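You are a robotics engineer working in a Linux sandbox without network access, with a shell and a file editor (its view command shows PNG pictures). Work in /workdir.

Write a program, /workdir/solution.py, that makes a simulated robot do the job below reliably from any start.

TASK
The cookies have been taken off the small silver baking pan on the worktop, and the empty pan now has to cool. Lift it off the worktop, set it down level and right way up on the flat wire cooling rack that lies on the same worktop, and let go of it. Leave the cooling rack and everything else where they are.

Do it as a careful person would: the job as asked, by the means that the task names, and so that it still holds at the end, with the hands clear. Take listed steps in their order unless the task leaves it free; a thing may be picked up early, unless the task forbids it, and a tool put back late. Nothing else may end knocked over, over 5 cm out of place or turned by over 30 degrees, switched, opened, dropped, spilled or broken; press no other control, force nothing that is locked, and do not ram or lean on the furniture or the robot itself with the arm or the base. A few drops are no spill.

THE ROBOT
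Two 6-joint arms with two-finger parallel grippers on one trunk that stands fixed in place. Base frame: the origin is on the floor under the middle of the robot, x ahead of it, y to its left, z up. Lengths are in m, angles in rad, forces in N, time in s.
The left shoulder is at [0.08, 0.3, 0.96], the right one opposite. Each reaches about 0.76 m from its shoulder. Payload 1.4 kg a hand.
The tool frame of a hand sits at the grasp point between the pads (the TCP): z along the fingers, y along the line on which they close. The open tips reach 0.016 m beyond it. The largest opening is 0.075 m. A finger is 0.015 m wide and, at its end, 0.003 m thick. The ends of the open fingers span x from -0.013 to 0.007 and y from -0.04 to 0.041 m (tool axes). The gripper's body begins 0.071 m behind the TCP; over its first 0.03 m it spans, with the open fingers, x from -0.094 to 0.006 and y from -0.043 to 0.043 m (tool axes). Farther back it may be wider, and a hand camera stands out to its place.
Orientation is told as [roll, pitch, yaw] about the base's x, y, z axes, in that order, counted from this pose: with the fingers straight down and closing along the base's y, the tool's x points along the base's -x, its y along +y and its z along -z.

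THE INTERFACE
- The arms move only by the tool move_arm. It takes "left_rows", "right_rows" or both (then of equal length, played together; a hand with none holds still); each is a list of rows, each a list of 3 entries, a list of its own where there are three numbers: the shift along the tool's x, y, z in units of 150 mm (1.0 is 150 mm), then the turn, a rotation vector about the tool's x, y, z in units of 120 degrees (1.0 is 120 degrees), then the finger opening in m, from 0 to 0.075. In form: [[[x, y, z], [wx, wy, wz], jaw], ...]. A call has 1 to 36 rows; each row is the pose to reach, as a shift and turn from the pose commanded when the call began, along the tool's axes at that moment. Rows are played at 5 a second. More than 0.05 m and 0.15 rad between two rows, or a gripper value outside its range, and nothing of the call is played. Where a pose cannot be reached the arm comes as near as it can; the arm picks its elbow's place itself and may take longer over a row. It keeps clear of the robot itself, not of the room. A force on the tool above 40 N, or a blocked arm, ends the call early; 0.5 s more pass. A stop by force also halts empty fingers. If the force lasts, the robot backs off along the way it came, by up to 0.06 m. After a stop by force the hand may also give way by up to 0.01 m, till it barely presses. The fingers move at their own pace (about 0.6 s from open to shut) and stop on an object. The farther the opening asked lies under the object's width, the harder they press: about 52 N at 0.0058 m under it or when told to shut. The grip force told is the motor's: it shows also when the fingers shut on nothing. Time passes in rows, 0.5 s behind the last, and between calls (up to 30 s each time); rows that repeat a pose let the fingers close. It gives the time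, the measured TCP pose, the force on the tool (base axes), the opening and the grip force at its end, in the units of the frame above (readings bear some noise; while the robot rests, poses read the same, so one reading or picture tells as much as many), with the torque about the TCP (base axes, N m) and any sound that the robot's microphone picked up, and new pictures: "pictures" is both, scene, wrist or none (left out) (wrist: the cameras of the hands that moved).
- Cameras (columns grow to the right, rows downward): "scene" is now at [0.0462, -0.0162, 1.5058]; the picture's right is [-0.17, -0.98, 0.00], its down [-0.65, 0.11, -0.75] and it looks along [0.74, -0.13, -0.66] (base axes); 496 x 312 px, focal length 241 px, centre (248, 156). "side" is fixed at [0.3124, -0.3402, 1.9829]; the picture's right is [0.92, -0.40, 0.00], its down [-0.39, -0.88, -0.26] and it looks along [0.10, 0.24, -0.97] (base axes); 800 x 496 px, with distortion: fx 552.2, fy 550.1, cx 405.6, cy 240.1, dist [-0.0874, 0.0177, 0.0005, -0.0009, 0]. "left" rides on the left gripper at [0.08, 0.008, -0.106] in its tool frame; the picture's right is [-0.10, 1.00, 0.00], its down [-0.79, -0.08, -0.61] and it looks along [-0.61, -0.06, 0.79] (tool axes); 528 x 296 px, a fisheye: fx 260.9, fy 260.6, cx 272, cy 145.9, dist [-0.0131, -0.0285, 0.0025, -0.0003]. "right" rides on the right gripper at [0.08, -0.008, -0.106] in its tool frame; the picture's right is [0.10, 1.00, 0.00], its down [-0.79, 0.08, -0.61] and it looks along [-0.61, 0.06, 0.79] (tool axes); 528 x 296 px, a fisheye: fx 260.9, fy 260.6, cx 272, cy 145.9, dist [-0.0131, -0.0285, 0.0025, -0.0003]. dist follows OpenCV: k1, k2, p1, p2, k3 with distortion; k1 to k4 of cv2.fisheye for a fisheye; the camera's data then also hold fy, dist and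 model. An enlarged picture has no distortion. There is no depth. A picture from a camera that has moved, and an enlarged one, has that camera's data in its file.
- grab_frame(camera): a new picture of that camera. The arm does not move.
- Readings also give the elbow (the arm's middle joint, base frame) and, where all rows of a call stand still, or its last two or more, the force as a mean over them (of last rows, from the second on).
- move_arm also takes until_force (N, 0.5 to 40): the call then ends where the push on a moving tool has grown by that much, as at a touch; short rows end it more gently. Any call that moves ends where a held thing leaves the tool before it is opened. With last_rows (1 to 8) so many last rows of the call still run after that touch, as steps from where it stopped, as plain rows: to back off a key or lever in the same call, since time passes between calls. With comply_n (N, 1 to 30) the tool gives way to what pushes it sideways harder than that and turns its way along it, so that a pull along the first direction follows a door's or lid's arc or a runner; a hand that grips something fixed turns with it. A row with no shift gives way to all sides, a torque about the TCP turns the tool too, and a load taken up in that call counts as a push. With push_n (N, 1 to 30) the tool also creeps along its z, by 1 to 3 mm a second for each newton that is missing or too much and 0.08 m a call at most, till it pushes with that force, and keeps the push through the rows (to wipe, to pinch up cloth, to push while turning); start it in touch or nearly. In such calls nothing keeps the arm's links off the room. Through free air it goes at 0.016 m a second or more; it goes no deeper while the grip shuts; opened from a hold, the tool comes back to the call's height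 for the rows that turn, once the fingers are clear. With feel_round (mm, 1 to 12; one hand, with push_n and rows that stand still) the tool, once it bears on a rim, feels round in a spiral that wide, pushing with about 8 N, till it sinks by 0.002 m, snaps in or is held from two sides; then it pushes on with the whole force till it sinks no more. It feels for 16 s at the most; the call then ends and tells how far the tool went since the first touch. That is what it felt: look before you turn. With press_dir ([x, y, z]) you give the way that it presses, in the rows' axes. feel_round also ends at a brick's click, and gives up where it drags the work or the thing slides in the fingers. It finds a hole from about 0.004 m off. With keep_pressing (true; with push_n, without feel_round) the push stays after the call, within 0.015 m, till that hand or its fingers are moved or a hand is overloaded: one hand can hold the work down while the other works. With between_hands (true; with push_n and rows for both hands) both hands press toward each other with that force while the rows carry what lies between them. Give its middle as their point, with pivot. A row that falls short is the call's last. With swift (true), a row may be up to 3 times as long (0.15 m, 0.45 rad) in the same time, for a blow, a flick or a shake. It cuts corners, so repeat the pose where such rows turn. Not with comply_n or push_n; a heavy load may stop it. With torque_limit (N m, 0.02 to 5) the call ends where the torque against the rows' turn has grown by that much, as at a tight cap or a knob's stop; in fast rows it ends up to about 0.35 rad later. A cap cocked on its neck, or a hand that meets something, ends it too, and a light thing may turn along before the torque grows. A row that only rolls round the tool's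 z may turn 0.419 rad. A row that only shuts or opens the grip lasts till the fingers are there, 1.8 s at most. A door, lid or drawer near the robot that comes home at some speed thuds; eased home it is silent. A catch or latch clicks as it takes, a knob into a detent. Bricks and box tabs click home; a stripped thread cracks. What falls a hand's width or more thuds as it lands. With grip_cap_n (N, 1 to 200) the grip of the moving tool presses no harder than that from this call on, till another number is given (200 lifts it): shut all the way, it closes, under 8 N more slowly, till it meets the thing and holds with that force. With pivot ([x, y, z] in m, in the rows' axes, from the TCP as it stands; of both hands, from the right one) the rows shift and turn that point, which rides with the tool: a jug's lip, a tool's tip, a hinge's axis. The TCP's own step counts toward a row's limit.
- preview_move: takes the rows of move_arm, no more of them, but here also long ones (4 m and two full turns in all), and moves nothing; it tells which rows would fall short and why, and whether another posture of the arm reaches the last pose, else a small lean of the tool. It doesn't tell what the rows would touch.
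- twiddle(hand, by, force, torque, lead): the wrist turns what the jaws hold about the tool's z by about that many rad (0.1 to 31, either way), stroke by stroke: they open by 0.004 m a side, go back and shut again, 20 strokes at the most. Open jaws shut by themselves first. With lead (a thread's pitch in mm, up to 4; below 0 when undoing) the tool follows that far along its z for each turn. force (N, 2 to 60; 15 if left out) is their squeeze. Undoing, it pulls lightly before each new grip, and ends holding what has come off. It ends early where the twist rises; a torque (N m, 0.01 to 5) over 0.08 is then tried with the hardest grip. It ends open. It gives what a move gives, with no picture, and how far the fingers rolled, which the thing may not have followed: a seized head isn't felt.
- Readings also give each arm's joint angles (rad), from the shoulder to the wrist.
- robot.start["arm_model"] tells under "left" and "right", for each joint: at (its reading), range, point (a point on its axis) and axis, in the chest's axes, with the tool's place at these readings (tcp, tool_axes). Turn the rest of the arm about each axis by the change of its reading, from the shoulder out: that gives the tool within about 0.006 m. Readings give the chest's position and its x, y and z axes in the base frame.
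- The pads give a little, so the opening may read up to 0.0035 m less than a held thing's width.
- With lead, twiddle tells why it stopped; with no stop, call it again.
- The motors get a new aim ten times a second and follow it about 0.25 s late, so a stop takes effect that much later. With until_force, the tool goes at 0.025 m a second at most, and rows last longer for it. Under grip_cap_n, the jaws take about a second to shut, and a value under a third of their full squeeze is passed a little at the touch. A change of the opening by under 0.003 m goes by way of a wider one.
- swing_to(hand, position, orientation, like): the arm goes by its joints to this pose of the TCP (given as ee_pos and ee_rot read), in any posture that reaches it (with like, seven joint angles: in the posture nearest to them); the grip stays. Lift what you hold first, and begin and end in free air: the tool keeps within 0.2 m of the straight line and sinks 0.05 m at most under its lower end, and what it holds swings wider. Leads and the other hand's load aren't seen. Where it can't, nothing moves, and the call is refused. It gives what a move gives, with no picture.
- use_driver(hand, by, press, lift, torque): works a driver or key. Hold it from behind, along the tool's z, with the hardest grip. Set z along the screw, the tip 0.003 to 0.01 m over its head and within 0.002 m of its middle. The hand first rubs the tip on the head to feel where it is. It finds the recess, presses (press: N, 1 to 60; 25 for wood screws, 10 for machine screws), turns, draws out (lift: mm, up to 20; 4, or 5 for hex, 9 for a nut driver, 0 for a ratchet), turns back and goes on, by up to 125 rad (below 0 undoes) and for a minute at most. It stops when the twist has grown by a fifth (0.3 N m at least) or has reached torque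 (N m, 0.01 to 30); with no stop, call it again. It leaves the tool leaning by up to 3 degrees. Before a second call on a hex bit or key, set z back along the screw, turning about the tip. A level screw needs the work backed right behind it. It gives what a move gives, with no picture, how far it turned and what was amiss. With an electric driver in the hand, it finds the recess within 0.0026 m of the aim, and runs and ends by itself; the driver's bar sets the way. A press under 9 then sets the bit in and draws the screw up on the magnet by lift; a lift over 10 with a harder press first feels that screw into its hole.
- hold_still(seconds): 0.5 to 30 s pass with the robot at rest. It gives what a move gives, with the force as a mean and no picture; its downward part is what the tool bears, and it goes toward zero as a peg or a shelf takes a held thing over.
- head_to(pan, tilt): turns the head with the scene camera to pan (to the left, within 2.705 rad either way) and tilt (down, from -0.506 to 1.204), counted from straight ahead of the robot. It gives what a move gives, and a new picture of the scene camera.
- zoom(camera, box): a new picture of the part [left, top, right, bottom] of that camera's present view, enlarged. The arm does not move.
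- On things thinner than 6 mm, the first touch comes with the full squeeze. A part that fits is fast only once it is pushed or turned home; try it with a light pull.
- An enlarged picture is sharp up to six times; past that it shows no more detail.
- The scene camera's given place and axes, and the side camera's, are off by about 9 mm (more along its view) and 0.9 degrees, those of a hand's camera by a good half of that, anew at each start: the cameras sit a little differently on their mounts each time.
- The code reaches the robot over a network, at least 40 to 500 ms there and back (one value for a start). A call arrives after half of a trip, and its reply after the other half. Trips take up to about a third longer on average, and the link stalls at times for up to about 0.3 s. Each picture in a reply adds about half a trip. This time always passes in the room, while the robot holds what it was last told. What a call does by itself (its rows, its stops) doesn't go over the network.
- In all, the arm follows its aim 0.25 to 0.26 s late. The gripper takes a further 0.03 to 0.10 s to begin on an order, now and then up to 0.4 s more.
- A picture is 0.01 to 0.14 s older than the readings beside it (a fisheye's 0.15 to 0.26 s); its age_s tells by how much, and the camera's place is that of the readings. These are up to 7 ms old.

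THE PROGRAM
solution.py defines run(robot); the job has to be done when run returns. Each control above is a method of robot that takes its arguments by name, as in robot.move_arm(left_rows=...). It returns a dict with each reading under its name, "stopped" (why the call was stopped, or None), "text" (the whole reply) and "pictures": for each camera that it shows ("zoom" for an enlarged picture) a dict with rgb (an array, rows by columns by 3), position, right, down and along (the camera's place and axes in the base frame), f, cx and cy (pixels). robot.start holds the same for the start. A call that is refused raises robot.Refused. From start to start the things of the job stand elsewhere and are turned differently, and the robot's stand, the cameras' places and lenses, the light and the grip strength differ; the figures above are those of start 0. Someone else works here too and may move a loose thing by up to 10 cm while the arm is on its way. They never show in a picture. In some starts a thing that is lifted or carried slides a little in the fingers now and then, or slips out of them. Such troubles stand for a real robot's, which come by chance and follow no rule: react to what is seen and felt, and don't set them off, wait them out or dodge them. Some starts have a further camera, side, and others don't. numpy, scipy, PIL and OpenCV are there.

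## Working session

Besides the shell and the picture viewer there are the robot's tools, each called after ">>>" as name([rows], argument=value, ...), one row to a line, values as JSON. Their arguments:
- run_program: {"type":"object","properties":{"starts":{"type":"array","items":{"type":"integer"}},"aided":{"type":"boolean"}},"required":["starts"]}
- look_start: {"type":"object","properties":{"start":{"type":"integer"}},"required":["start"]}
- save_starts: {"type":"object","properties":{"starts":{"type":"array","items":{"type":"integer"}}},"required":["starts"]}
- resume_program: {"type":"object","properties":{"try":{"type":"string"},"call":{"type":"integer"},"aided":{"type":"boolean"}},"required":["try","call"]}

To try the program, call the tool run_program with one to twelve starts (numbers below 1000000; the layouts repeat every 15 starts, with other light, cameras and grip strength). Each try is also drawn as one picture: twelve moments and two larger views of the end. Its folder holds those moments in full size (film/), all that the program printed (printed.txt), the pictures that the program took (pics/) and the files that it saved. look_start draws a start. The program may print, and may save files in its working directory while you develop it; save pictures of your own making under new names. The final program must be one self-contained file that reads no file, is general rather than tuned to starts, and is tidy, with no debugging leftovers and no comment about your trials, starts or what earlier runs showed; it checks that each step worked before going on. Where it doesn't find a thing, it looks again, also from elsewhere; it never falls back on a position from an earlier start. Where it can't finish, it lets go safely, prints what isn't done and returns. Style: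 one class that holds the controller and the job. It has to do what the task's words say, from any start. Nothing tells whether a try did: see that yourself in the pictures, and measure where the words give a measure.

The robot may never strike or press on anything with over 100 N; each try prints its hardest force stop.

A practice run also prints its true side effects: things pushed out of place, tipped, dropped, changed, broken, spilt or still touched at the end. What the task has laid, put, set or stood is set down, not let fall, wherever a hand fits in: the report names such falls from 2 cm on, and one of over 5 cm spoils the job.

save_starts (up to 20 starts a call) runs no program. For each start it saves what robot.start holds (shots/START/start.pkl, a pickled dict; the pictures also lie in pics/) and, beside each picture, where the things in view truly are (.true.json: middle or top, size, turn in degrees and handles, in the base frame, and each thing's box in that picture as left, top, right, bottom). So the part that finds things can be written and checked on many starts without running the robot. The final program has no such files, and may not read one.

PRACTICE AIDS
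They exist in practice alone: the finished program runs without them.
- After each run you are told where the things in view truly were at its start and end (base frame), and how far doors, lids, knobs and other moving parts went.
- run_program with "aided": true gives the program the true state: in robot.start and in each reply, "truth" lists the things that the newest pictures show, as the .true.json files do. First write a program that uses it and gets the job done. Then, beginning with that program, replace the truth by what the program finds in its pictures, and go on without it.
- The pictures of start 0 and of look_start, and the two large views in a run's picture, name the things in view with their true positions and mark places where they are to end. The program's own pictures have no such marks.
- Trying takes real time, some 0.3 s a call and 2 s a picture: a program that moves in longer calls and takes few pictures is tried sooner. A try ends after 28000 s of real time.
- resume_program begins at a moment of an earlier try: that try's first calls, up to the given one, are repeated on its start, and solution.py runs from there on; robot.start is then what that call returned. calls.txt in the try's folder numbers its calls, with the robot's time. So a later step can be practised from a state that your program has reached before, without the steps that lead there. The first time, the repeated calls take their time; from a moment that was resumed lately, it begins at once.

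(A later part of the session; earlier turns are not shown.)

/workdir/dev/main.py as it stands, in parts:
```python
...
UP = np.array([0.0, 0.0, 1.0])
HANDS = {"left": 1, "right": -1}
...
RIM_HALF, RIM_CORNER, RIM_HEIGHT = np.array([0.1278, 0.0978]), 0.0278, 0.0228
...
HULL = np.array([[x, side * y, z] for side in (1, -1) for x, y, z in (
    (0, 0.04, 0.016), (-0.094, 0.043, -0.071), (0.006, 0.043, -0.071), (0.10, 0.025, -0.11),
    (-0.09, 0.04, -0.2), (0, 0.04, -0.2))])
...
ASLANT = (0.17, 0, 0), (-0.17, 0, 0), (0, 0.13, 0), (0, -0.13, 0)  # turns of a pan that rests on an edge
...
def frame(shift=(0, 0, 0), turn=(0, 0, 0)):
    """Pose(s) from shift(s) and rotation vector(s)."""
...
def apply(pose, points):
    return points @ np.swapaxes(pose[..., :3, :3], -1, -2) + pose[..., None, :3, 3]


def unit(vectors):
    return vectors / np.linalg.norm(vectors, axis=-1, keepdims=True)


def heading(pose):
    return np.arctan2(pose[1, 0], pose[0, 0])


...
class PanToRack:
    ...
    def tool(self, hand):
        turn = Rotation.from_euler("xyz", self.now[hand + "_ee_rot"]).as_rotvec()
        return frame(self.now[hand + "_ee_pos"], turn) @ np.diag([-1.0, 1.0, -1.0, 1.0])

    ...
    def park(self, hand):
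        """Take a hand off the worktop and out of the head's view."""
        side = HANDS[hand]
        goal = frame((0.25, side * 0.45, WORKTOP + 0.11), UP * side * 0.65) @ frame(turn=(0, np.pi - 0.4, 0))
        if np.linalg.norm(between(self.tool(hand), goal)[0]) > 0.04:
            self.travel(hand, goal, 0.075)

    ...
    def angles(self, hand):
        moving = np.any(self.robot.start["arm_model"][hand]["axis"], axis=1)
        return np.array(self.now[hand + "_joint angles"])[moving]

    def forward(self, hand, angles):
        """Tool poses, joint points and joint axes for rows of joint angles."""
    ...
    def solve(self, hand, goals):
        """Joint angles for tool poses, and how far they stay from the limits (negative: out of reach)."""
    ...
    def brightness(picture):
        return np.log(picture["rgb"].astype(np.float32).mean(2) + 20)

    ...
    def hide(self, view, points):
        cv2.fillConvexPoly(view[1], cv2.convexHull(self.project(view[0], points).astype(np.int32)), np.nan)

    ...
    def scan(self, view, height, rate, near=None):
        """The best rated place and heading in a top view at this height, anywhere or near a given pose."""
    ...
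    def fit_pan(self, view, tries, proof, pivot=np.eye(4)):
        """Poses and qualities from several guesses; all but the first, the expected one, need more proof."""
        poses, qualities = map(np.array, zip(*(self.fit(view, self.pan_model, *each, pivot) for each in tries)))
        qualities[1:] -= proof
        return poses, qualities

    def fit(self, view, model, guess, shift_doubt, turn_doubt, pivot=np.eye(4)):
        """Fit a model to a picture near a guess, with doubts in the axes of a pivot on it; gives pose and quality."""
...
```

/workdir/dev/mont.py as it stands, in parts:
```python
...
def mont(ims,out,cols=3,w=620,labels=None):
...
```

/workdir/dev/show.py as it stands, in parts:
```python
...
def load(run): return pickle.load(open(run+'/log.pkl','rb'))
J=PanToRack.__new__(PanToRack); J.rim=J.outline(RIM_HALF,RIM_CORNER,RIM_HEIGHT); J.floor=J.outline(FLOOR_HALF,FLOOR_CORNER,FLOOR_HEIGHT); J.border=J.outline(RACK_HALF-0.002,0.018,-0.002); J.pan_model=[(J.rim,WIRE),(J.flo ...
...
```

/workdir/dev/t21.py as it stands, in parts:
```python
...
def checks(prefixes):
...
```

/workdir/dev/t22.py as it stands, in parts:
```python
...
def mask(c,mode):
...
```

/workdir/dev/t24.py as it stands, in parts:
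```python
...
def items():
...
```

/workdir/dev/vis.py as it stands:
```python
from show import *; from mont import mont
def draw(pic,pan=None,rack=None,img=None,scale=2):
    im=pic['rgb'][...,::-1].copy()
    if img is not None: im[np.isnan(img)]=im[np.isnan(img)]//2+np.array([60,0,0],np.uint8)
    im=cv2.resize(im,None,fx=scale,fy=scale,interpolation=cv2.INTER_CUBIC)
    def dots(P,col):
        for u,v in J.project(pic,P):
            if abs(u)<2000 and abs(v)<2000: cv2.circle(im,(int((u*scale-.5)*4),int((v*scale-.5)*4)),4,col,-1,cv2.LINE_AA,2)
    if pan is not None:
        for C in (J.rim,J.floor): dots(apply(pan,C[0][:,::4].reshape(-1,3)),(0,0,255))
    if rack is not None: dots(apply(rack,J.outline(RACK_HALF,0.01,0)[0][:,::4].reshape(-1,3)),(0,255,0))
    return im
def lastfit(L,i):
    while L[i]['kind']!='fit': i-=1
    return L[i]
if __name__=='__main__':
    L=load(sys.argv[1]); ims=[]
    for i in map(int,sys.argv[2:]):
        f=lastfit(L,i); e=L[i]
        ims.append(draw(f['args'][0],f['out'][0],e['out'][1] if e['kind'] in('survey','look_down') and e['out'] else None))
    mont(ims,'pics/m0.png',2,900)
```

>>> resume_program(try="runs/029_start2022", call=51)

```text
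start 2022: the program ran to its end; ended at 84 s after 0 calls; force stops 0; side effects: none; picture: runs/032_start2022/film.png
truly, at the start (base frame, m): small baking pan middle [0.654, -0.121, 0.922], turned 18.0 degrees; cooling rack top [0.59, 0.196, 0.928], turned 0.0 degrees; cooling rack middle [0.59, 0.196, 0.919], turned 0.0 degrees; top supply cupboard drawer middle [0.663, 0.428, 0.787], slid to 0.0 (shut 0.0, open 0.475); dish cloth middle [0.602, 0.558, 0.911], its own corners [[0.433, 0.717, 0.911], [0.444, 0.412, 0.912], [0.752, 0.411, 0.911], [0.741, 0.715, 0.911]], 100% lying open; mini oven door middle [0.667, -0.401, 1.053], turned to -0.0 degrees (shut 0.0, open 88.0); right supply cupboard cupboard door middle [0.465, -0.475, 0.515], turned to 0.0 degrees (shut 0.0, open 94.0); second supply cupboard drawer middle [0.663, 0.428, 0.641], slid to 0.0 (shut 0.0, open 0.475)
truly, at the end (base frame, m): small baking pan middle [0.575, 0.204, 0.94], turned 3.0 degrees; cooling rack top [0.59, 0.196, 0.928], turned 0.0 degrees; cooling rack middle [0.59, 0.196, 0.919], turned 0.0 degrees; dish cloth middle [0.602, 0.558, 0.911], its own corners [[0.433, 0.717, 0.911], [0.444, 0.412, 0.912], [0.752, 0.411, 0.911], [0.741, 0.715, 0.911]], 100% lying open; top supply cupboard drawer middle [0.663, 0.428, 0.787], slid to 0.0 (shut 0.0, open 0.475)
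truly, parts that move: top supply cupboard drawer slides from 0 (shut) to 475 (open) mm: 0 at the start, 0 to 0 on the way, 0 at the end; mini oven door turns from 0 (shut) to 88 (open) degrees: -0 at the start, -0 to -0 on the way, -0 at the end; right supply cupboard cupboard door turns from 0 (shut) to 94 (open) degrees: 0 at the start, 0 to 0 on the way, 0 at the end; second supply cupboard drawer slides from 0 (shut) to 475 (open) mm: 0 at the start, 0 to 0 on the way, 0 at the end
['stopped', 'text', 'time_s', 'left_ee_pos', 'left_ee_rot', 'left_force', 'left_moment', 'left_finger_gap', 'left_grip_force', 'left_joint angles', 'left_elbow', 'right_ee_pos', 'right_ee_rot', 'right_force', 'right_moment', 'right_finger_gap', 'right_grip_force', 'right_joint angles', 'right_elbow', 'right hand out of reach, approached as far as the arm can', "right joints allow a turn about the tool's z of", 'chest position', 'chest axes', 'head pan, tilt', 'pictures', 'arm_model']
{'stopped': None, 'time_s': 84.2, 'left_ee_pos': [0.2495, 0.4493, 1.0178], 'left_ee_rot': [0.0, -0.401, 0.649], 'left_force': [0.7, -0.2, -0.1], 'left_moment': [0.03, -0.05, 0.02], 'left_finger_gap': 0.075, 'left_grip_force': 0.1, 'left_joint angles': [-0.668, -0.309, 0.0, 1.941, 1.108, 1.564, -0.017], 'left_elbow': [0.0129, 0.2631, 1.212], 'right_ee_pos': [0.4327, 0.1557, 1.0397], 'right_ee_rot': [-0.717, -0.328, 1.772], 'right_force': [-1.9, -3.4, -1.8], 'right_moment': [0.05, -0.06, 0.04], 'right_finger_gap': 0.075, 'right_grip_force': 0.1, 'right_joint angles': [1.025, 0.995, 0.0, 0.302, 1.126, 1.894, -0.745], 'right_elbow': [0.1859, -0.094, 1.1041], 'right hand out of reach, approached as far as the arm can': "row 3 (row 3: the arm can't take that pose from this posture; short by 0.028 m and 0.07 rad)",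 "right joints allow a turn about the tool's z of": [0.0, -1.222], 'chest position': [0.0001, -0.0001, 0.9598], 'chest axes': [[1.0, 0.0, 0.0], [0.0, 1.0, 0.0], [0.0, 0.0, 1.0]], 'head pan, tilt': [0.0, 0.85]}
time_s: 84.2
left_ee_pos: [0.2495, 0.4493, 1.0178]
left_ee_rot: [0.0, -0.401, 0.649]
left_force: [0.7, -0.2, -0.1]
left_moment: [0.03, -0.05, 0.02]
left_finger_gap: 0.075
left_grip_force: 0.1
left_joint angles: [-0.668, -0.309, 0.0, 1.941, 1.108, 1.564, -0.017]
left_elbow: [0.0129, 0.2631, 1.212]
right_ee_pos: [0.4327, 0.1557, 1.0397]
right_ee_rot: [-0.717, -0.328, 1.772]
right_force: [-1.9, -3.4, -1.8]
right_moment: [0.05, -0.06, 0.04]
right_finger_gap: 0.075
right_grip_force: 0.1
right_joint angles: [1.025, 0.995, 0.0, 0.302, 1.126, 1.894, -0.745]
right_elbow: [0.1859, -0.094, 1.1041]
right hand out of reach, approached as far as the arm can: row 3 (row 3: the arm can't take that pose from this posture; short by 0.028 m and 0.07 rad)
right joints allow a turn about the tool's z of: [0.0, -1.222]
chest position: [0.0001, -0.0001, 0.9598]
chest axes: [[1.0, 0.0, 0.0], [0.0, 1.0, 0.0], [0.0, 0.0, 1.0]]
head pan, tilt: [0.0, 0.85]
```

```bash
cd /workdir && cp dev/main.py solution.py; cat > dev/t25.py <<'E'
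from show import *; import glob, collections
keys=collections.Counter(); D=[]
for run in sorted(glob.glob('runs/0[123]*')):
    try: L=load(run)
    except Exception: continue
    if not isinstance(L[0],dict) or L[0].get('kind')!='start': continue
    now=L[0]['r']; J.now=now; aim={h:J.tool(h)[:3,:3] for h in HANDS}; pos={h:J.tool(h)[:3,3] for h in HANDS}
    for i,e in enumerate(L):
        if e['kind']=='call' and e['name']=='move_arm':
            r=e['r']; h='left' if 'left_rows' in e['kw'] else 'right'; row=e['kw'][h+'_rows'][-1]
            pos[h]=pos[h]+aim[h]@np.array(row[0])*.15
            aim[h]=aim[h]@frame(turn=np.array(row[1])*np.radians(120))[:3,:3]
            J.now=r; T=J.tool(h); d=Rotation.from_matrix(aim[h]@T[:3,:3].T).magnitude(); dp=np.linalg.norm(pos[h]-T[:3,3])
            if r['stopped']: aim[h]=T[:3,:3]; pos[h]=T[:3,3]
            D.append((d,dp,r[h+'_joint angles'][3],run,i,e['stack'][1:]))
            for k in r:
                keys[k]+=1
                if 'reach' in k or 'short' in k: print(run,i,e['stack'][1:],k,r[k],len(e['kw'][h+'_rows']),'d %.2f dp %.3f'%(d,dp),r[h+'_joint angles'])
print(keys)
a=np.array([x[:3] for x in D]); print(len(a),np.percentile(a[:,0],[50,90,99,100]).round(3).tolist(),np.percentile(a[:,1],[50,90,99,100]).round(3).tolist(),np.percentile(a[:,2],[0,1,5,10]).round(3).tolist())
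for x in sorted(D,key=lambda x:-x[0])[:8]: print(x)
print()
for x in sorted(D,key=lambda x:x[2])[:12]: print(x)
print(L[0]['r']['arm_model']['right']['range'])
E
python dev/t25.py
```

```text
runs/010_start5 148 ['run', 'let_go', 'nudge', 'drive'] right hand out of reach, approached as far as the arm can row 6 (row 6: the arm can't take that pose from this posture; short by 0.008 m and 0.0 rad) 7 d 0.02 dp 0.017 [0.963, 1.005, 0.0, 0.302, 1.382, 2.037, -0.862]
runs/013_start12 148 ['run', 'let_go', 'drive'] right hand out of reach, approached as far as the arm can row 1 (row 1: the arm can't take that pose from this posture; short by 0.0 m and 0.052 rad) 3 d 0.06 dp 0.015 [0.911, 0.614, 0.0, 1.484, 0.131, 1.803, -1.07]
runs/014_start12 428 ['run', 'let_go', 'drive'] right hand out of reach, approached as far as the arm can row 1 (row 1: the arm can't take that pose from this posture; short by 0.0 m and 0.07 rad) 3 d 0.07 dp 0.014 [0.998, 1.005, 0.0, 0.688, 0.689, 1.817, -0.908]
runs/016_start17 1140 ['run', 'let_go', 'nudge', 'drive'] left hand out of reach, approached as far as the arm can row 1 (row 1: the arm can't take that pose from this posture; short by 0.008 m and 0.0 rad) 7 d 0.01 dp 0.043 [-0.187, 1.066, 0.0, 0.33, 1.374, 0.869, 0.173]
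runs/017_start25 703 ['run', 'let_go', 'drive'] left hand out of reach, approached as far as the arm can row 1 (row 1: the arm can't take that pose from this posture; short by 0.0 m and 0.052 rad) 3 d 0.04 dp 0.006 [0.33, 0.136, 0.0, 2.112, 0.164, 1.567, 1.749]
runs/018_start1000 821 ['run', 'let_go', 'drive'] left hand out of reach, approached as far as the arm can row 1 (row 1: the arm can't take that pose from this posture; short by 0.0 m and 0.052 rad) 3 d 0.05 dp 0.011 [0.305, 0.131, 0.0, 2.128, 0.14, 1.517, 1.721]
runs/018_start1001 381 ['run', 'let_go', 'nudge', 'drive'] right hand out of reach, approached as far as the arm can row 2 (row 2: the arm is stretched; short by 0.004 m and 0.0 rad) 5 d 0.02 dp 0.018 [1.044, 1.145, 0.0, 0.272, 1.051, 2.131, -0.627]
runs/018_start1001 382 ['run', 'let_go', 'nudge', 'drive'] right hand out of reach, approached as far as the arm can row 3 (row 3: the arm can't take that pose from this posture; short by 0.007 m and 0.0 rad) 9 d 0.02 dp 0.072 [1.065, 1.145, 0.0, 0.279, 1.077, 2.14, -0.611]
runs/018_start1002 378 ['run', 'let_go', 'set_down', 'nudge', 'drive'] right hand out of reach, approached as far as the arm can row 1 (row 1: the arm is stretched; short by 0.005 m and 0.017 rad) 2 d 0.04 dp 0.012 [1.012, 1.18, 0.0, 0.293, 0.942, 1.766, -0.867]
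runs/018_start1005 426 ['run', 'let_go', 'drive'] right hand out of reach, approached as far as the arm can row 1 (row 1: the arm can't take that pose from this posture; short by 0.0 m and 0.052 rad) 3 d 0.07 dp 0.016 [0.672, 0.522, 0.0, 1.504, 0.489, 1.464, -1.655]
runs/021_start1005 693 ['run', 'let_go', 'drive'] left hand out of reach, approached as far as the arm can row 1 (row 1: the arm can't take that pose from this posture; short by 0.0 m and 0.087 rad) 3 d 0.07 dp 0.022 [0.333, 0.225, 0.0, 1.953, 0.33, 1.538, 1.761]
runs/023_start1015 632 ['run', 'let_go', 'drive'] left hand out of reach, approached as far as the arm can row 1 (row 1: the arm can't take that pose from this posture; short by 0.0 m and 0.07 rad) 3 d 0.06 dp 0.014 [0.314, 0.108, 0.0, 2.14, 0.169, 1.534, 1.745]
runs/024_start1020 860 ['run', 'let_go', 'drive'] left hand out of reach, approached as far as the arm can row 1 (row 1: the arm can't take that pose from this posture; short by 0.0 m and 0.087 rad) 3 d 0.09 dp 0.006 [0.024, 0.827, 0.0, 0.949, 0.909, 0.984, 0.262]
runs/024_start1020 863 ['run', 'let_go', 'nudge', 'drive'] left hand out of reach, approached as far as the arm can row 4 (row 4: the arm can't take that pose from this posture; short by 0.004 m and 0.0 rad) 7 d 0.05 dp 0.008 [-0.061, 1.023, 0.0, 0.279, 1.391, 0.974, 0.169]
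Counter({'stopped': 5328, 'text': 5328, 'time_s': 5328, 'left_ee_pos': 5328, 'left_ee_rot': 5328, 'left_force': 5328, 'left_moment': 5328, 'left_finger_gap': 5328, 'left_grip_force': 5328, 'left_joint angles': 5328, 'left_elbow': 5328, 'right_ee_pos': 5328, 'right_ee_rot': 5328, 'right_force': 5328, 'right_moment': 5328, 'right_finger_gap': 5328, 'right_grip_force': 5328, 'right_joint angles': 5328, 'right_elbow': 5328, 'chest position': 5328, 'chest axes': 5328, 'head pan, tilt': 5328, 'truth': 5328, 'pictures': 5328, "right joints allow a turn about the tool's z of": 2681, "left joints allow a turn about the tool's z of": 2647, 'left_mean force': 286, 'right_mean force': 286, 'stops so far': 195, 'right hand out of reach, approached as far as the arm can': 7, 'left hand out of reach, approached as far as the arm can': 7, 'stopped in row 2 (left hand)': 1, 'stopped in row 1 (right hand)': 1, 'stopped in row 2 (right hand)': 1})
5328 [0.028, 0.101, 0.133, 0.2] [0.01, 0.03, 0.04, 0.072] [0.272, 0.527, 0.855, 1.056]
(0.19979257777382572, np.float64(0.06159516210921698), 1.571, 'runs/027_start1028', 752, ['run', 'let_go', 'nudge', 'drive'])
(0.1988961223788324, np.float64(0.07200670574470412), 1.571, 'runs/027_start1028', 747, ['run', 'transfer', 'pinch', 'glide', 'drive'])
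(0.1919845952142742, np.float64(0.03162147570550075), 1.799, 'runs/021_start1005', 854, ['run', 'transfer', 'carry', 'bear', 'glide', 'drive'])
(0.1916319557493476, np.float64(0.057277413179157174), 1.648, 'runs/027_start1028', 735, ['run', 'transfer', 'pinch', 'glide', 'drive'])
(0.19073386338508058, np.float64(0.030633203203181147), 1.805, 'runs/021_start1005', 835, ['run', 'transfer', 'lift', 'bear', 'glide', 'drive'])
(0.1887984800787445, np.float64(0.030545917485446914), 1.778, 'runs/021_start1005', 821, ['run', 'transfer', 'lift', 'bear', 'glide', 'drive'])
(0.17732267247888492, np.float64(0.06544927696389723), 1.576, 'runs/027_start1028', 743, ['run', 'transfer', 'pinch', 'glide', 'drive'])
(0.1755291286001661, np.float64(0.05343130347566131), 1.653, 'runs/027_start1028', 731, ['run', 'transfer', 'pinch', 'glide', 'drive'])

(0.015669819780652135, np.float64(0.018279405511825334), 0.272, 'runs/018_start1001', 381, ['run', 'let_go', 'nudge', 'drive'])
(0.015334509061813257, np.float64(0.07243898206937563), 0.279, 'runs/018_start1001', 382, ['run', 'let_go', 'nudge', 'drive'])
(0.05400265134212367, np.float64(0.007603168616638522), 0.279, 'runs/024_start1020', 863, ['run', 'let_go', 'nudge', 'drive'])
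(0.047329178297330035, np.float64(0.015932396159793843), 0.293, 'runs/018_start1002', 377, ['run', 'let_go', 'set_down', 'nudge', 'drive'])
(0.035427493821207474, np.float64(0.012180813999810209), 0.293, 'runs/018_start1002', 378, ['run', 'let_go', 'set_down', 'nudge', 'drive'])
(0.02041156673534213, np.float64(0.017153148681175564), 0.302, 'runs/010_start5', 148, ['run', 'let_go', 'nudge', 'drive'])
(0.07168222846341275, np.float64(0.0033160201985627286), 0.302, 'runs/014_start12', 429, ['run', 'let_go', 'nudge', 'drive'])
(0.046921916564724324, np.float64(0.014408101237221993), 0.307, 'runs/017_start27', 325, ['run', 'let_go', 'set_down', 'nudge', 'drive'])
(0.01268868784923736, np.float64(0.007207211606253012), 0.307, 'runs/017_start27', 348, ['run', 'let_go', 'nudge', 'drive'])
(0.009820810141045412, np.float64(0.005063003692666109), 0.307, 'runs/023_start1016', 357, ['run', 'let_go', 'nudge', 'drive'])
(0.02884362045432259, np.float64(0.0077559680904712505), 0.311, 'runs/017_start27', 327, ['run', 'let_go', 'set_down', 'nudge', 'drive'])
(0.07658984172232078, np.float64(0.022671710164146402), 0.312, 'runs/018_start1002', 326, ['run', 'transfer', 'carry', 'bear', 'glide', 'drive'])
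[[-2.58309, 3.01942], [-1.53589, 2.05949], [0.0, 0.0], [0.03491, 3.05433], [-1.53589, 1.53589], [0.03491, 3.10669], [-2.05949, 2.05949]]
```

```bash
cd /workdir && cat > dev/t26.py <<'E'
from show import *; import glob, collections
pre=[];post=[]
for run in sorted(glob.glob('runs/0[123]*')):
    try: L=load(run)
    except Exception: continue
    if not isinstance(L[0],dict) or L[0].get('kind')!='start': continue
    now=L[0]['r']; J.now=now; aim={h:J.tool(h)[:3,:3] for h in HANDS}; pos={h:J.tool(h)[:3,3] for h in HANDS}; dirty={h:'' for h in HANDS}; prev={h:(0,0) for h in HANDS}
    for i,e in enumerate(L):
        if e['kind']=='call' and e['name']=='move_arm':
            r=e['r']; h='left' if 'left_rows' in e['kw'] else 'right'; row=e['kw'][h+'_rows'][-1]
            pos[h]=pos[h]+aim[h]@np.array(row[0])*.15
            aim[h]=aim[h]@frame(turn=np.array(row[1])*np.radians(120))[:3,:3]
            J.now=r; T=J.tool(h); d=Rotation.from_matrix(aim[h]@T[:3,:3].T).magnitude(); dp=np.linalg.norm(pos[h]-T[:3,3])
            if r['stopped']: aim[h]=T[:3,:3]; pos[h]=T[:3,3]; dirty[h]+='STOP '
            for k in r:
                if 'reach' in k: dirty[h]+='%s (d %.2f dp %.3f of %d rows) '%(r[k][:6]+r[k][-24:],d,dp,len(e['kw'][h+'_rows']))
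            if 'park' in e['stack']:
                side=HANDS[h]; miss=np.linalg.norm(T[:3,3]-(0.25,side*.45,1.02))
                if dirty[h]: print(run,i,dirty[h],'-> parked d %.3f dp %.3f miss %.3f'%(d,dp,miss))
                else: pre.append(prev[h]); post.append((d,dp,miss))
            prev[h]=d,dp
for n,a in (('before park',pre),('after park',post)): print(n,len(a),np.percentile(a,[50,90,99,100],axis=0).round(3).T.tolist())
E
python dev/t26.py
```

```text
runs/010_start5 149 row 6  by 0.008 m and 0.0 rad) (d 0.02 dp 0.017 of 7 rows)  -> parked d 0.009 dp 0.011 miss 0.007
runs/013_start12 152 row 1  by 0.0 m and 0.052 rad) (d 0.06 dp 0.015 of 3 rows)  -> parked d 0.064 dp 0.030 miss 0.028
runs/013_start6 110 STOP  -> parked d 0.007 dp 0.004 miss 0.003
runs/013_start6 265 STOP  -> parked d 0.014 dp 0.004 miss 0.003
runs/014_start12 432 row 1 t by 0.0 m and 0.07 rad) (d 0.07 dp 0.014 of 3 rows)  -> parked d 0.079 dp 0.050 miss 0.053
runs/016_start17 1141 row 1  by 0.008 m and 0.0 rad) (d 0.01 dp 0.043 of 7 rows)  -> parked d 0.011 dp 0.047 miss 0.006
runs/017_start25 707 row 1  by 0.0 m and 0.052 rad) (d 0.04 dp 0.006 of 3 rows)  -> parked d 0.060 dp 0.016 miss 0.014
runs/018_start1000 141 STOP  -> parked d 0.017 dp 0.004 miss 0.004
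runs/018_start1000 546 STOP  -> parked d 0.012 dp 0.004 miss 0.006
runs/018_start1000 825 row 1  by 0.0 m and 0.052 rad) (d 0.05 dp 0.011 of 3 rows)  -> parked d 0.057 dp 0.021 miss 0.015
runs/018_start1001 383 row 2  by 0.004 m and 0.0 rad) (d 0.02 dp 0.018 of 5 rows) row 3  by 0.007 m and 0.0 rad) (d 0.02 dp 0.072 of 9 rows)  -> parked d 0.009 dp 0.070 miss 0.006
runs/018_start1002 418 row 1 y 0.005 m and 0.017 rad) (d 0.04 dp 0.012 of 2 rows)  -> parked d 0.022 dp 0.003 miss 0.010
runs/018_start1005 430 row 1  by 0.0 m and 0.052 rad) (d 0.07 dp 0.016 of 3 rows)  -> parked d 0.047 dp 0.017 miss 0.017
runs/021_start1005 697 row 1  by 0.0 m and 0.087 rad) (d 0.07 dp 0.022 of 3 rows)  -> parked d 0.082 dp 0.033 miss 0.026
runs/021_start1005 942 row 1  by 0.0 m and 0.087 rad) (d 0.07 dp 0.022 of 3 rows)  -> parked d 0.085 dp 0.036 miss 0.038
runs/023_start1015 636 row 1 t by 0.0 m and 0.07 rad) (d 0.06 dp 0.014 of 3 rows)  -> parked d 0.061 dp 0.021 miss 0.015
runs/024_start1020 864 row 1  by 0.0 m and 0.087 rad) (d 0.09 dp 0.006 of 3 rows) row 4  by 0.004 m and 0.0 rad) (d 0.05 dp 0.008 of 7 rows)  -> parked d 0.102 dp 0.028 miss 0.023
runs/027_start1028 228 STOP  -> parked d 0.007 dp 0.002 miss 0.007
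before park 327 [[0.0, 0.016, 0.024, 0.032], [0.0, 0.007, 0.012, 0.014]]
after park 327 [[0.009, 0.014, 0.018, 0.023], [0.003, 0.005, 0.006, 0.007], [0.004, 0.009, 0.014, 0.016]]
```

```bash
cd /workdir && cat > dev/t27.py <<'E'
from show import *; import types
np.set_printoptions(precision=3,suppress=True,linewidth=220)
s=pickle.load(open('runs/031_start2022/s.pkl','rb'))
J.robot=types.SimpleNamespace(start=s); J.now=s; J.aim={}
def drive(hand,poses,jaw,pictures='none',strict=True):
    a,m=J.solve(hand,poses)
    for p,x,y in list(zip(poses,a,m))[:8]: print(p[:3,3],x,y.round(3),'low',apply(p,HULL)[:,2].min().round(3))
    print(len(poses),'max z',poses[:,2,3].max()); raise SystemExit
J.drive=drive
print(J.tool('right')[:3,3],J.angles('right'),J.forward('right',J.angles('right')[None])[0][0][:3,3],apply(J.tool('right'),HULL)[:,2].min())
J.park('right')
E
python dev/t27.py
```

```text
[0.394 0.203 1.017] [ 1.124  1.066  0.265  1.089  1.904 -0.785] [0.394 0.202 1.017] 0.980412581992314
[0.415 0.181 1.023] [ 1.073  1.034  0.3    1.099  1.894 -0.763] 0.0 low 0.986
[0.434 0.158 1.028] [ 1.021  1.015  0.3    1.125  1.884 -0.741] 0.0 low 0.992
[0.451 0.134 1.034] [ 0.97   0.984  0.326  1.137  1.875 -0.719] 0.026 low 0.998
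[0.467 0.109 1.039] [ 0.919  0.944  0.372  1.141  1.865 -0.697] 0.072 low 1.004
[0.481 0.083 1.043] [ 0.868  0.904  0.42   1.143  1.855 -0.676] 0.12 low 1.009
[0.493 0.057 1.048] [ 0.816  0.863  0.467  1.145  1.846 -0.654] 0.167 low 1.014
[0.504 0.031 1.052] [ 0.765  0.823  0.515  1.146  1.836 -0.632] 0.215 low 1.019
[0.512 0.004 1.056] [ 0.714  0.783  0.563  1.148  1.826 -0.61 ] 0.263 low 1.023
36 max z 1.0766020521699828
```

View /workdir/runs/029_start2023/film.png

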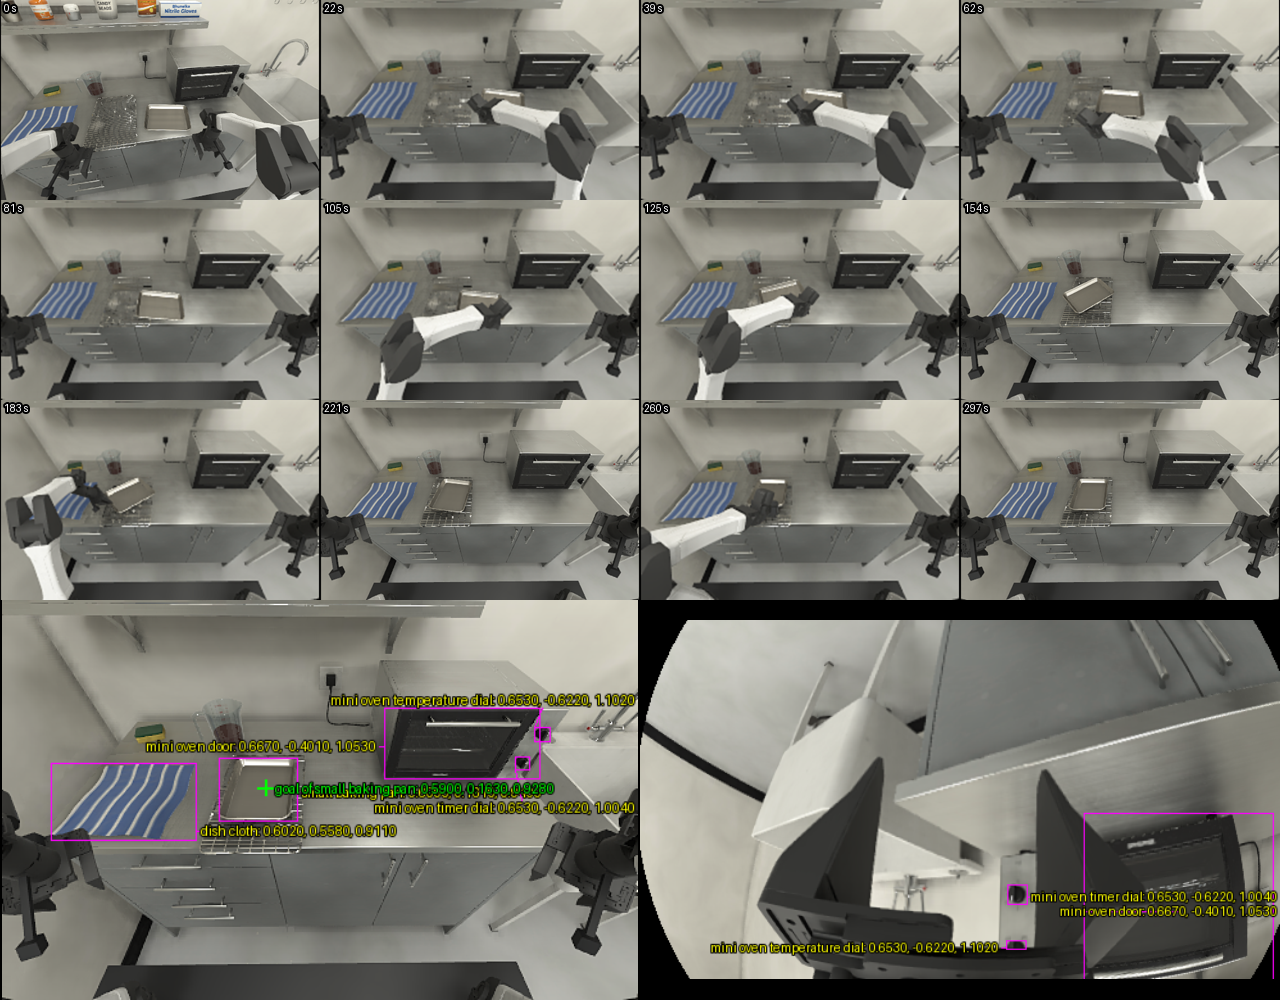

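View /workdir/runs/029_start2019/film.png

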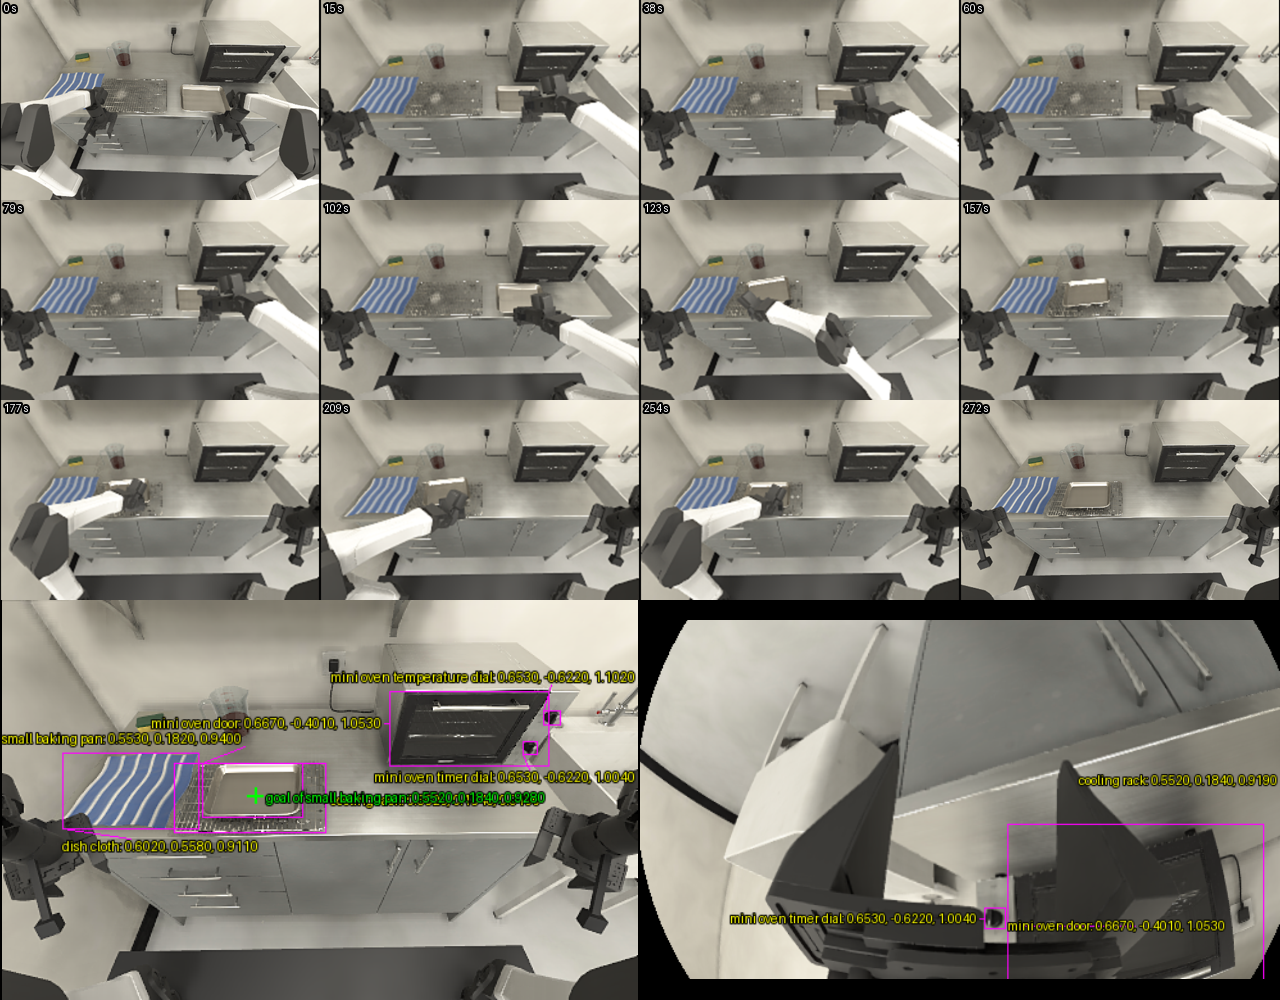

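```bash
cd /workdir && awk '{print $1,$2,$4}' runs/029_start2019/calls.txt | sed -n 1,85p | tr '\n' ';'; echo; ls runs/029_start2019/pics | grep png | head -90 | tr '\n' ' '; cat dev/mont.py
```

```text
1 2.6 move_arm;2 5.0 move_arm;3 6.1 head_to;4 6.2 zoom;5 6.3 zoom;6 6.4 zoom;7 7.8 zoom;8 9.2 zoom;9 15.3 move_arm;10 17.2 move_arm;11 18.4 move_arm;12 19.7 move_arm;13 19.8 zoom;14 21.3 move_arm;15 22.8 move_arm;16 24.2 move_arm;17 25.5 move_arm;18 26.7 move_arm;19 28.0 move_arm;20 29.3 move_arm;21 30.9 move_arm;22 31.1 zoom;23 32.6 move_arm;24 34.5 move_arm;25 36.3 move_arm;26 38.4 move_arm;27 43.4 move_arm;28 44.5 head_to;29 44.6 zoom;30 44.7 zoom;31 44.8 zoom;32 46.1 zoom;33 47.5 zoom;34 53.6 move_arm;35 55.4 move_arm;36 56.7 move_arm;37 58.0 move_arm;38 58.1 zoom;39 60.2 move_arm;40 62.0 move_arm;41 64.0 move_arm;42 68.8 move_arm;43 69.8 head_to;44 69.9 zoom;45 70.0 zoom;46 70.1 zoom;47 71.5 zoom;48 72.8 zoom;49 78.9 move_arm;50 80.7 move_arm;51 82.0 move_arm;52 83.2 move_arm;53 83.4 zoom;54 85.0 move_arm;55 86.4 move_arm;56 87.9 move_arm;57 89.2 move_arm;58 90.4 move_arm;59 91.7 move_arm;60 92.9 move_arm;61 94.6 move_arm;62 94.7 zoom;63 96.9 move_arm;64 98.6 move_arm;65 100.3 move_arm;66 101.6 move_arm;67 102.0 zoom;68 103.5 move_arm;69 105.4 move_arm;70 107.4 move_arm;71 109.4 move_arm;72 111.3 move_arm;73 113.1 move_arm;74 114.8 move_arm;75 116.5 move_arm;76 118.2 move_arm;77 119.8 move_arm;78 121.6 move_arm;79 123.3 move_arm;80 123.7 zoom;81 125.2 move_arm;82 126.5 move_arm;83 127.4 move_arm;84 128.4 move_arm;85 129.3 move_arm;
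000_left.png 000_right.png 000_scene.png 000_side.png 004_scene.png 005_zoom.png 006_zoom.png 007_zoom.png 008_zoom.png 009_zoom.png 010_right.png 012_right.png 013_right.png 014_right.png 015_zoom.png 016_right.png 018_right.png 019_right.png 020_right.png 021_right.png 023_right.png 024_right.png 025_right.png 026_zoom.png 034_scene.png 035_zoom.png 036_zoom.png 037_zoom.png 038_zoom.png 039_zoom.png 040_right.png 042_right.png 043_right.png 044_right.png 045_zoom.png 052_scene.png 053_zoom.png 054_zoom.png 055_zoom.png 056_zoom.png 057_zoom.png 058_right.png 060_right.png 061_right.png 062_right.png 063_zoom.png 064_right.png 066_right.png 067_right.png 068_right.png 069_right.png 071_right.png 072_right.png 073_right.png 074_zoom.png 075_right.png 077_right.png 078_right.png 079_right.png 080_zoom.png 082_right.png 083_right.png 084_right.png 085_right.png 087_right.png 088_right.png 089_right.png 090_right.png 092_right.png 093_right.png 094_right.png 095_right.png 097_zoom.png 098_right.png 106_right.png 109_right.png 112_right.png 116_right.png 119_right.png 128_scene.png 129_zoom.png 130_zoom.png 131_zoom.png 132_zoom.png 133_zoom.png 134_left.png 136_left.png 137_left.png 138_left.png 139_left.png import sys,cv2,numpy as np
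def mont(ims,out,cols=3,w=620,labels=None):
    ims=[cv2.imread(i) if isinstance(i,str) else i for i in ims]
    ims=[cv2.cvtColor(i,cv2.COLOR_GRAY2BGR) if i.ndim==2 else i for i in ims]
    ims=[cv2.resize(i,(w,int(i.shape[0]*w/i.shape[1])),interpolation=cv2.INTER_AREA if i.shape[1]>w else cv2.INTER_CUBIC) for i in ims]
    if labels:
        for i,l in zip(ims,labels): cv2.putText(i,str(l),(4,16),0,0.5,(0,0,255),1,cv2.LINE_AA)
    rows=[]
    for k in range(0,len(ims),cols):
        r=ims[k:k+cols]; h=max(i.shape[0] for i in r)
        r=[np.pad(i,((0,h-i.shape[0]),(0,0),(0,0))) for i in r]
        r=np.hstack(r); rows.append(np.pad(r,((0,0),(0,w*cols-r.shape[1]),(0,0))))
    cv2.imwrite(out,np.vstack(rows))
if __name__=='__main__':
    fs=sys.argv[4:]
    mont(fs,sys.argv[1],int(sys.argv[2]),int(sys.argv[3]),[f.split('/')[1][-10:]+' '+f.split('/')[-1] for f in fs])
```

```bash
cd /workdir && cat > dev/t28.py <<'E'
from vis import *; import json
from PIL import Image
def pic(f):
    j=json.load(open(f+'.json')); j={k:(np.array(v) if isinstance(v,list) else v) for k,v in j.items()}; j['rgb']=np.array(Image.open(f+'.png').convert('RGB')); return j
d='runs/029_start2019/pics/'; ims=[]
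for a,bs in (('008',('015','026')),('038',('045',)),('056',('063','074'))):
    p=pic(d+a+'_zoom'); v=(p,J.brightness(p),np.array([.53,-.22,.91]))
    _,rim=J.scan(v,0.94,J.rate_pan); P,q=J.fit(v,J.pan_model,frame(-UP*RIM_HEIGHT)@rim,0.012,0.045)
    print(a,P[:3,3]*1e3,np.degrees(heading(P)),q)
    ims.append(draw(p,P)); ims+=[draw(pic(d+b+'_zoom'),P) for b in bs]
    if len(bs)==1: ims.append(ims[-1]*0)
mont(ims,'pics/m0.png',3,600)
E
python dev/t28.py
```

```text
008 [ 548.6 -219.6  908.9] 88.67337832743803 0.6021375105508135
038 [ 554.1 -220.3  907.9] 87.7186791053941 0.6072932617486391
056 [ 553.5 -220.6  908.4] 87.41593329014258 0.6115159854277188
```

View /workdir/pics/m0.png

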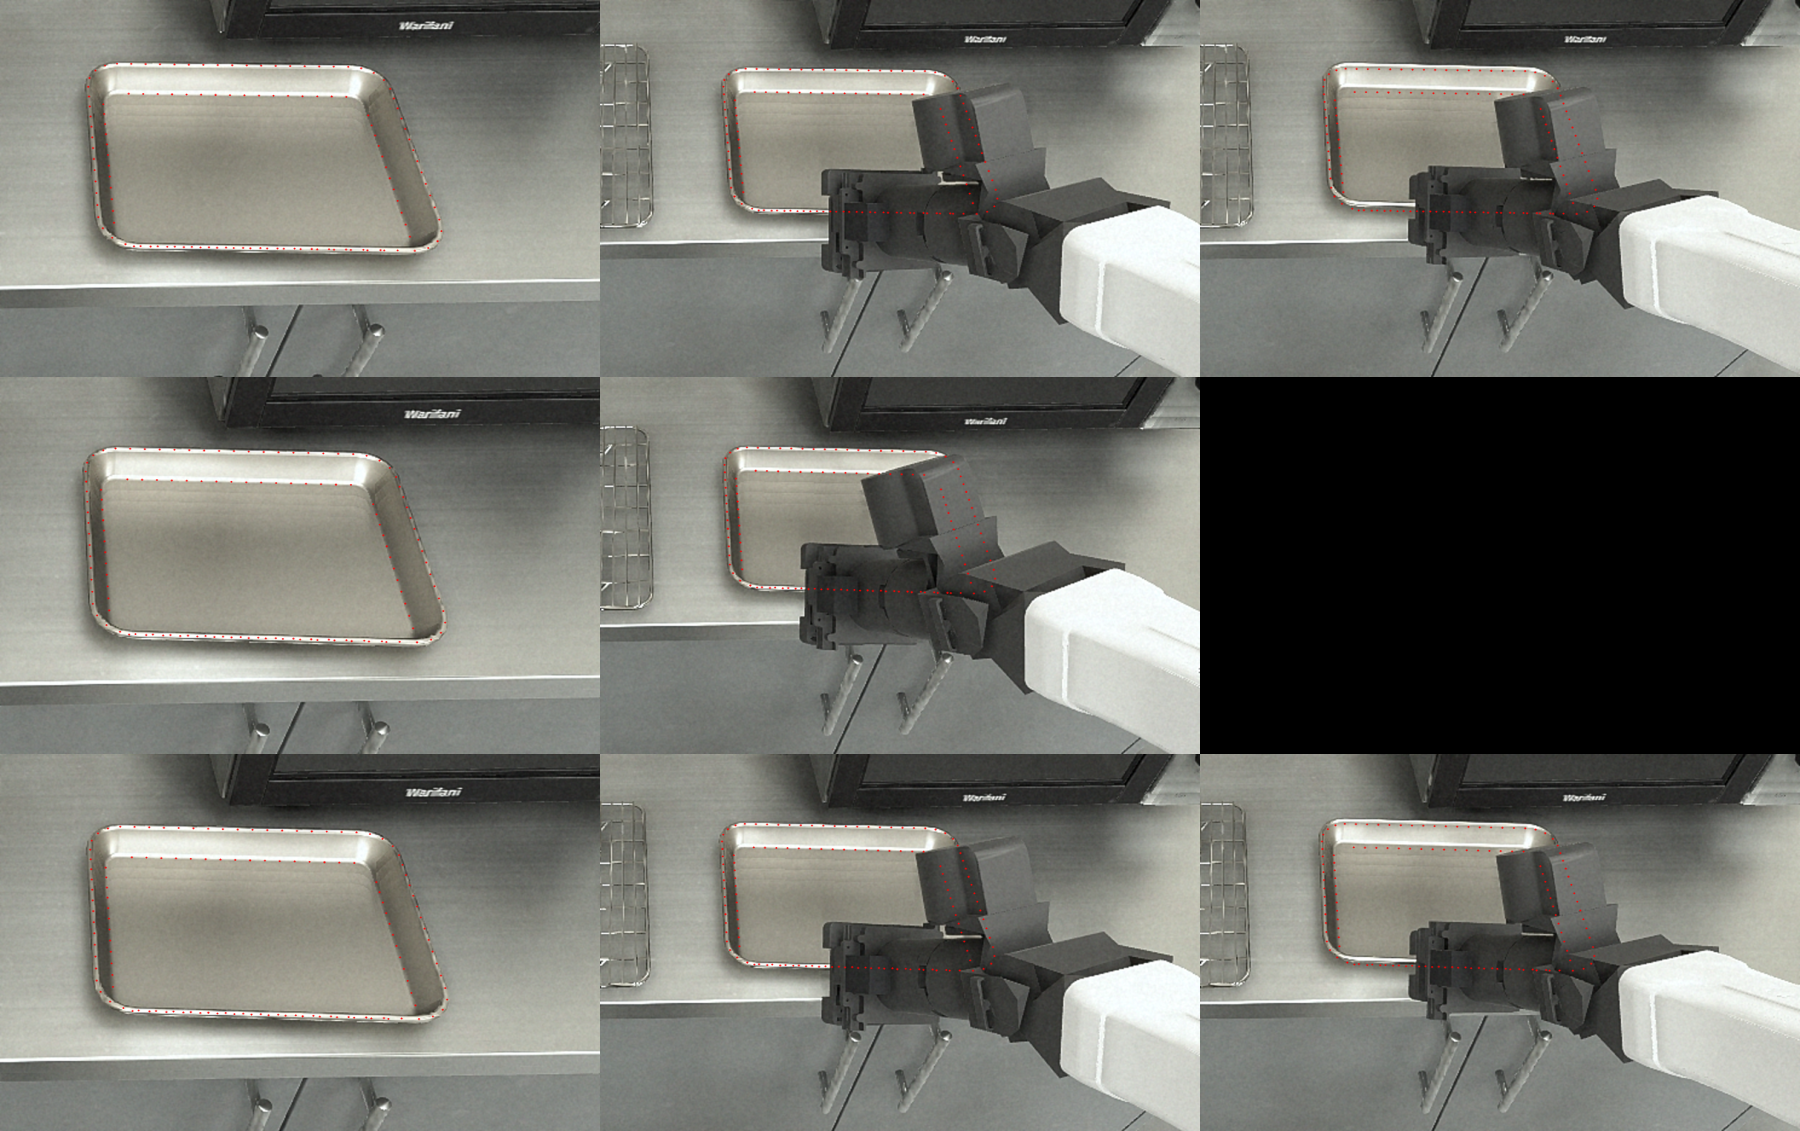

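```bash
cd /workdir && cat > dev/t29.py <<'E'
# add head checks of the unaided run 029 to the offline set (joint angles by IK from the wrist camera's pose)
from vis import *; import json, glob, types, os
from PIL import Image
def pic(f):
    j=json.load(open(f+'.json')); j={k:(np.array(v) if isinstance(v,list) else v) for k,v in j.items()}; j['rgb']=np.array(Image.open(f+'.png').convert('RGB')); return j
def campose(p):
    T=np.eye(4); T[:3,:3]=np.array([p['right'],p['down'],p['along']]).T; T[:3,3]=p['position']; return T
L=load('runs/030_start2022'); start=L[0]['r']; J.now=start; J.robot=types.SimpleNamespace(start=start)
M={h:np.linalg.inv(campose(start['pictures'][h]))@J.tool(h) for h in HANDS}
start={k:v for k,v in start.items() if k!='pictures'}
C=[]
for run in sorted(glob.glob('runs/029_start*')):
    fs=[f[:-4] for f in sorted(glob.glob(run+'/pics/*.png'))][4:]; kinds=[f.split('_')[-1] for f in fs]; n=0; surveys=[]
    for k,f in enumerate(fs):
        if kinds[k:k+6]==['scene']+['zoom']*5 and 'zoom' not in kinds[k+6:k+7]:
            p=pic(fs[k+4]); c=p['position']+p['along']*(0.93-p['position'][2])/p['along'][2]; v=(p,J.brightness(p),np.array([*c[:2],.91]))
            ray=p['along']+p['right']*(248-p['cx'])/p['f']+p['down']*(156-p['cy'])/p['f']; c=p['position']+ray*(0.93-p['position'][2])/ray[2]; v=(p,J.brightness(p),c)
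            _,rim=J.scan(v,0.94,J.rate_pan); flat=frame(-UP*RIM_HEIGHT)@rim
            Ps,qs=J.fit_pan(v,[(flat,0.012,0.045)]+[(flat@frame(turn=t),0.016,0.06) for t in ASLANT],0.05); P=Ps[qs.argmax()]; n=0
        elif kinds[k]=='zoom' and kinds[k-1] in HANDS and n<2 and 'zoom' not in kinds[k+1:k+2]:
            n+=1; h=kinds[k-1]; T=campose(pic(fs[k-1]))@M[h]; U,_,V=np.linalg.svd(T[:3,:3]); T[:3,:3]=U@V
            a=J.solve(h,T[None])[0][0]; R=T[:3,:3]@np.diag([-1.,1,-1])
            now={h+'_ee_pos':T[:3,3],h+'_ee_rot':Rotation.from_matrix(R).as_euler('xyz'),h+'_joint angles':np.insert(a,2,0)}
            C.append(dict(run=run[5:],i=int(f.split('/')[-1][:3]),pic=pic(f),pan=P,hand=h,now=now,start=start,true=np.full(2,np.nan)))
old=[c for c in pickle.load(open('dev/checks.pkl','rb')) if not c['run'].startswith('029')]
pickle.dump(old+C,open('dev/checks.pkl','wb')); print(len(old),len(C))
E
python dev/t29.py; cat > dev/t30.py <<'E'
from t22 import *
ball=0.04*unit(np.array([p for p in itertools.product((1,0,-1),repeat=3) if any(p)],float))
def mask3(c,s=0.04):
    v=mask(c,1); _,joints,axes=J.forward(c['hand'],J.angles(c['hand'])[None]); joints,axes=joints[0],axes[0]
    out=axes[4]*np.sign(axes[4]@(joints[4]-joints[5]))
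    J.hide(v,np.vstack([joints[4]+ball,joints[4]+s*out+ball])); return v
if __name__=='__main__':
    sel=[c for c in C if (c['run'],c['i']) in (('029_start2019',26),('029_start2019',45),('028_start1038',500),('027_start1026',65))]
    ims=[]
    for c in sel:
        for v in (mask(c,1),mask3(c)): ims.append(draw(v[0],c['pan'],img=v[1]))
        _,joints,axes=J.forward(c['hand'],J.angles(c['hand'])[None]); print(c['hand'],axes[0,4]@(joints[0,4]-joints[0,5]))
    mont(ims,'pics/m0.png',2,640)
E
python dev/t30.py
```

```text
59 47
left 0.03951362939291665
right -0.03951554675559649
right -0.03949237094491286
right -0.03949237094491271
```

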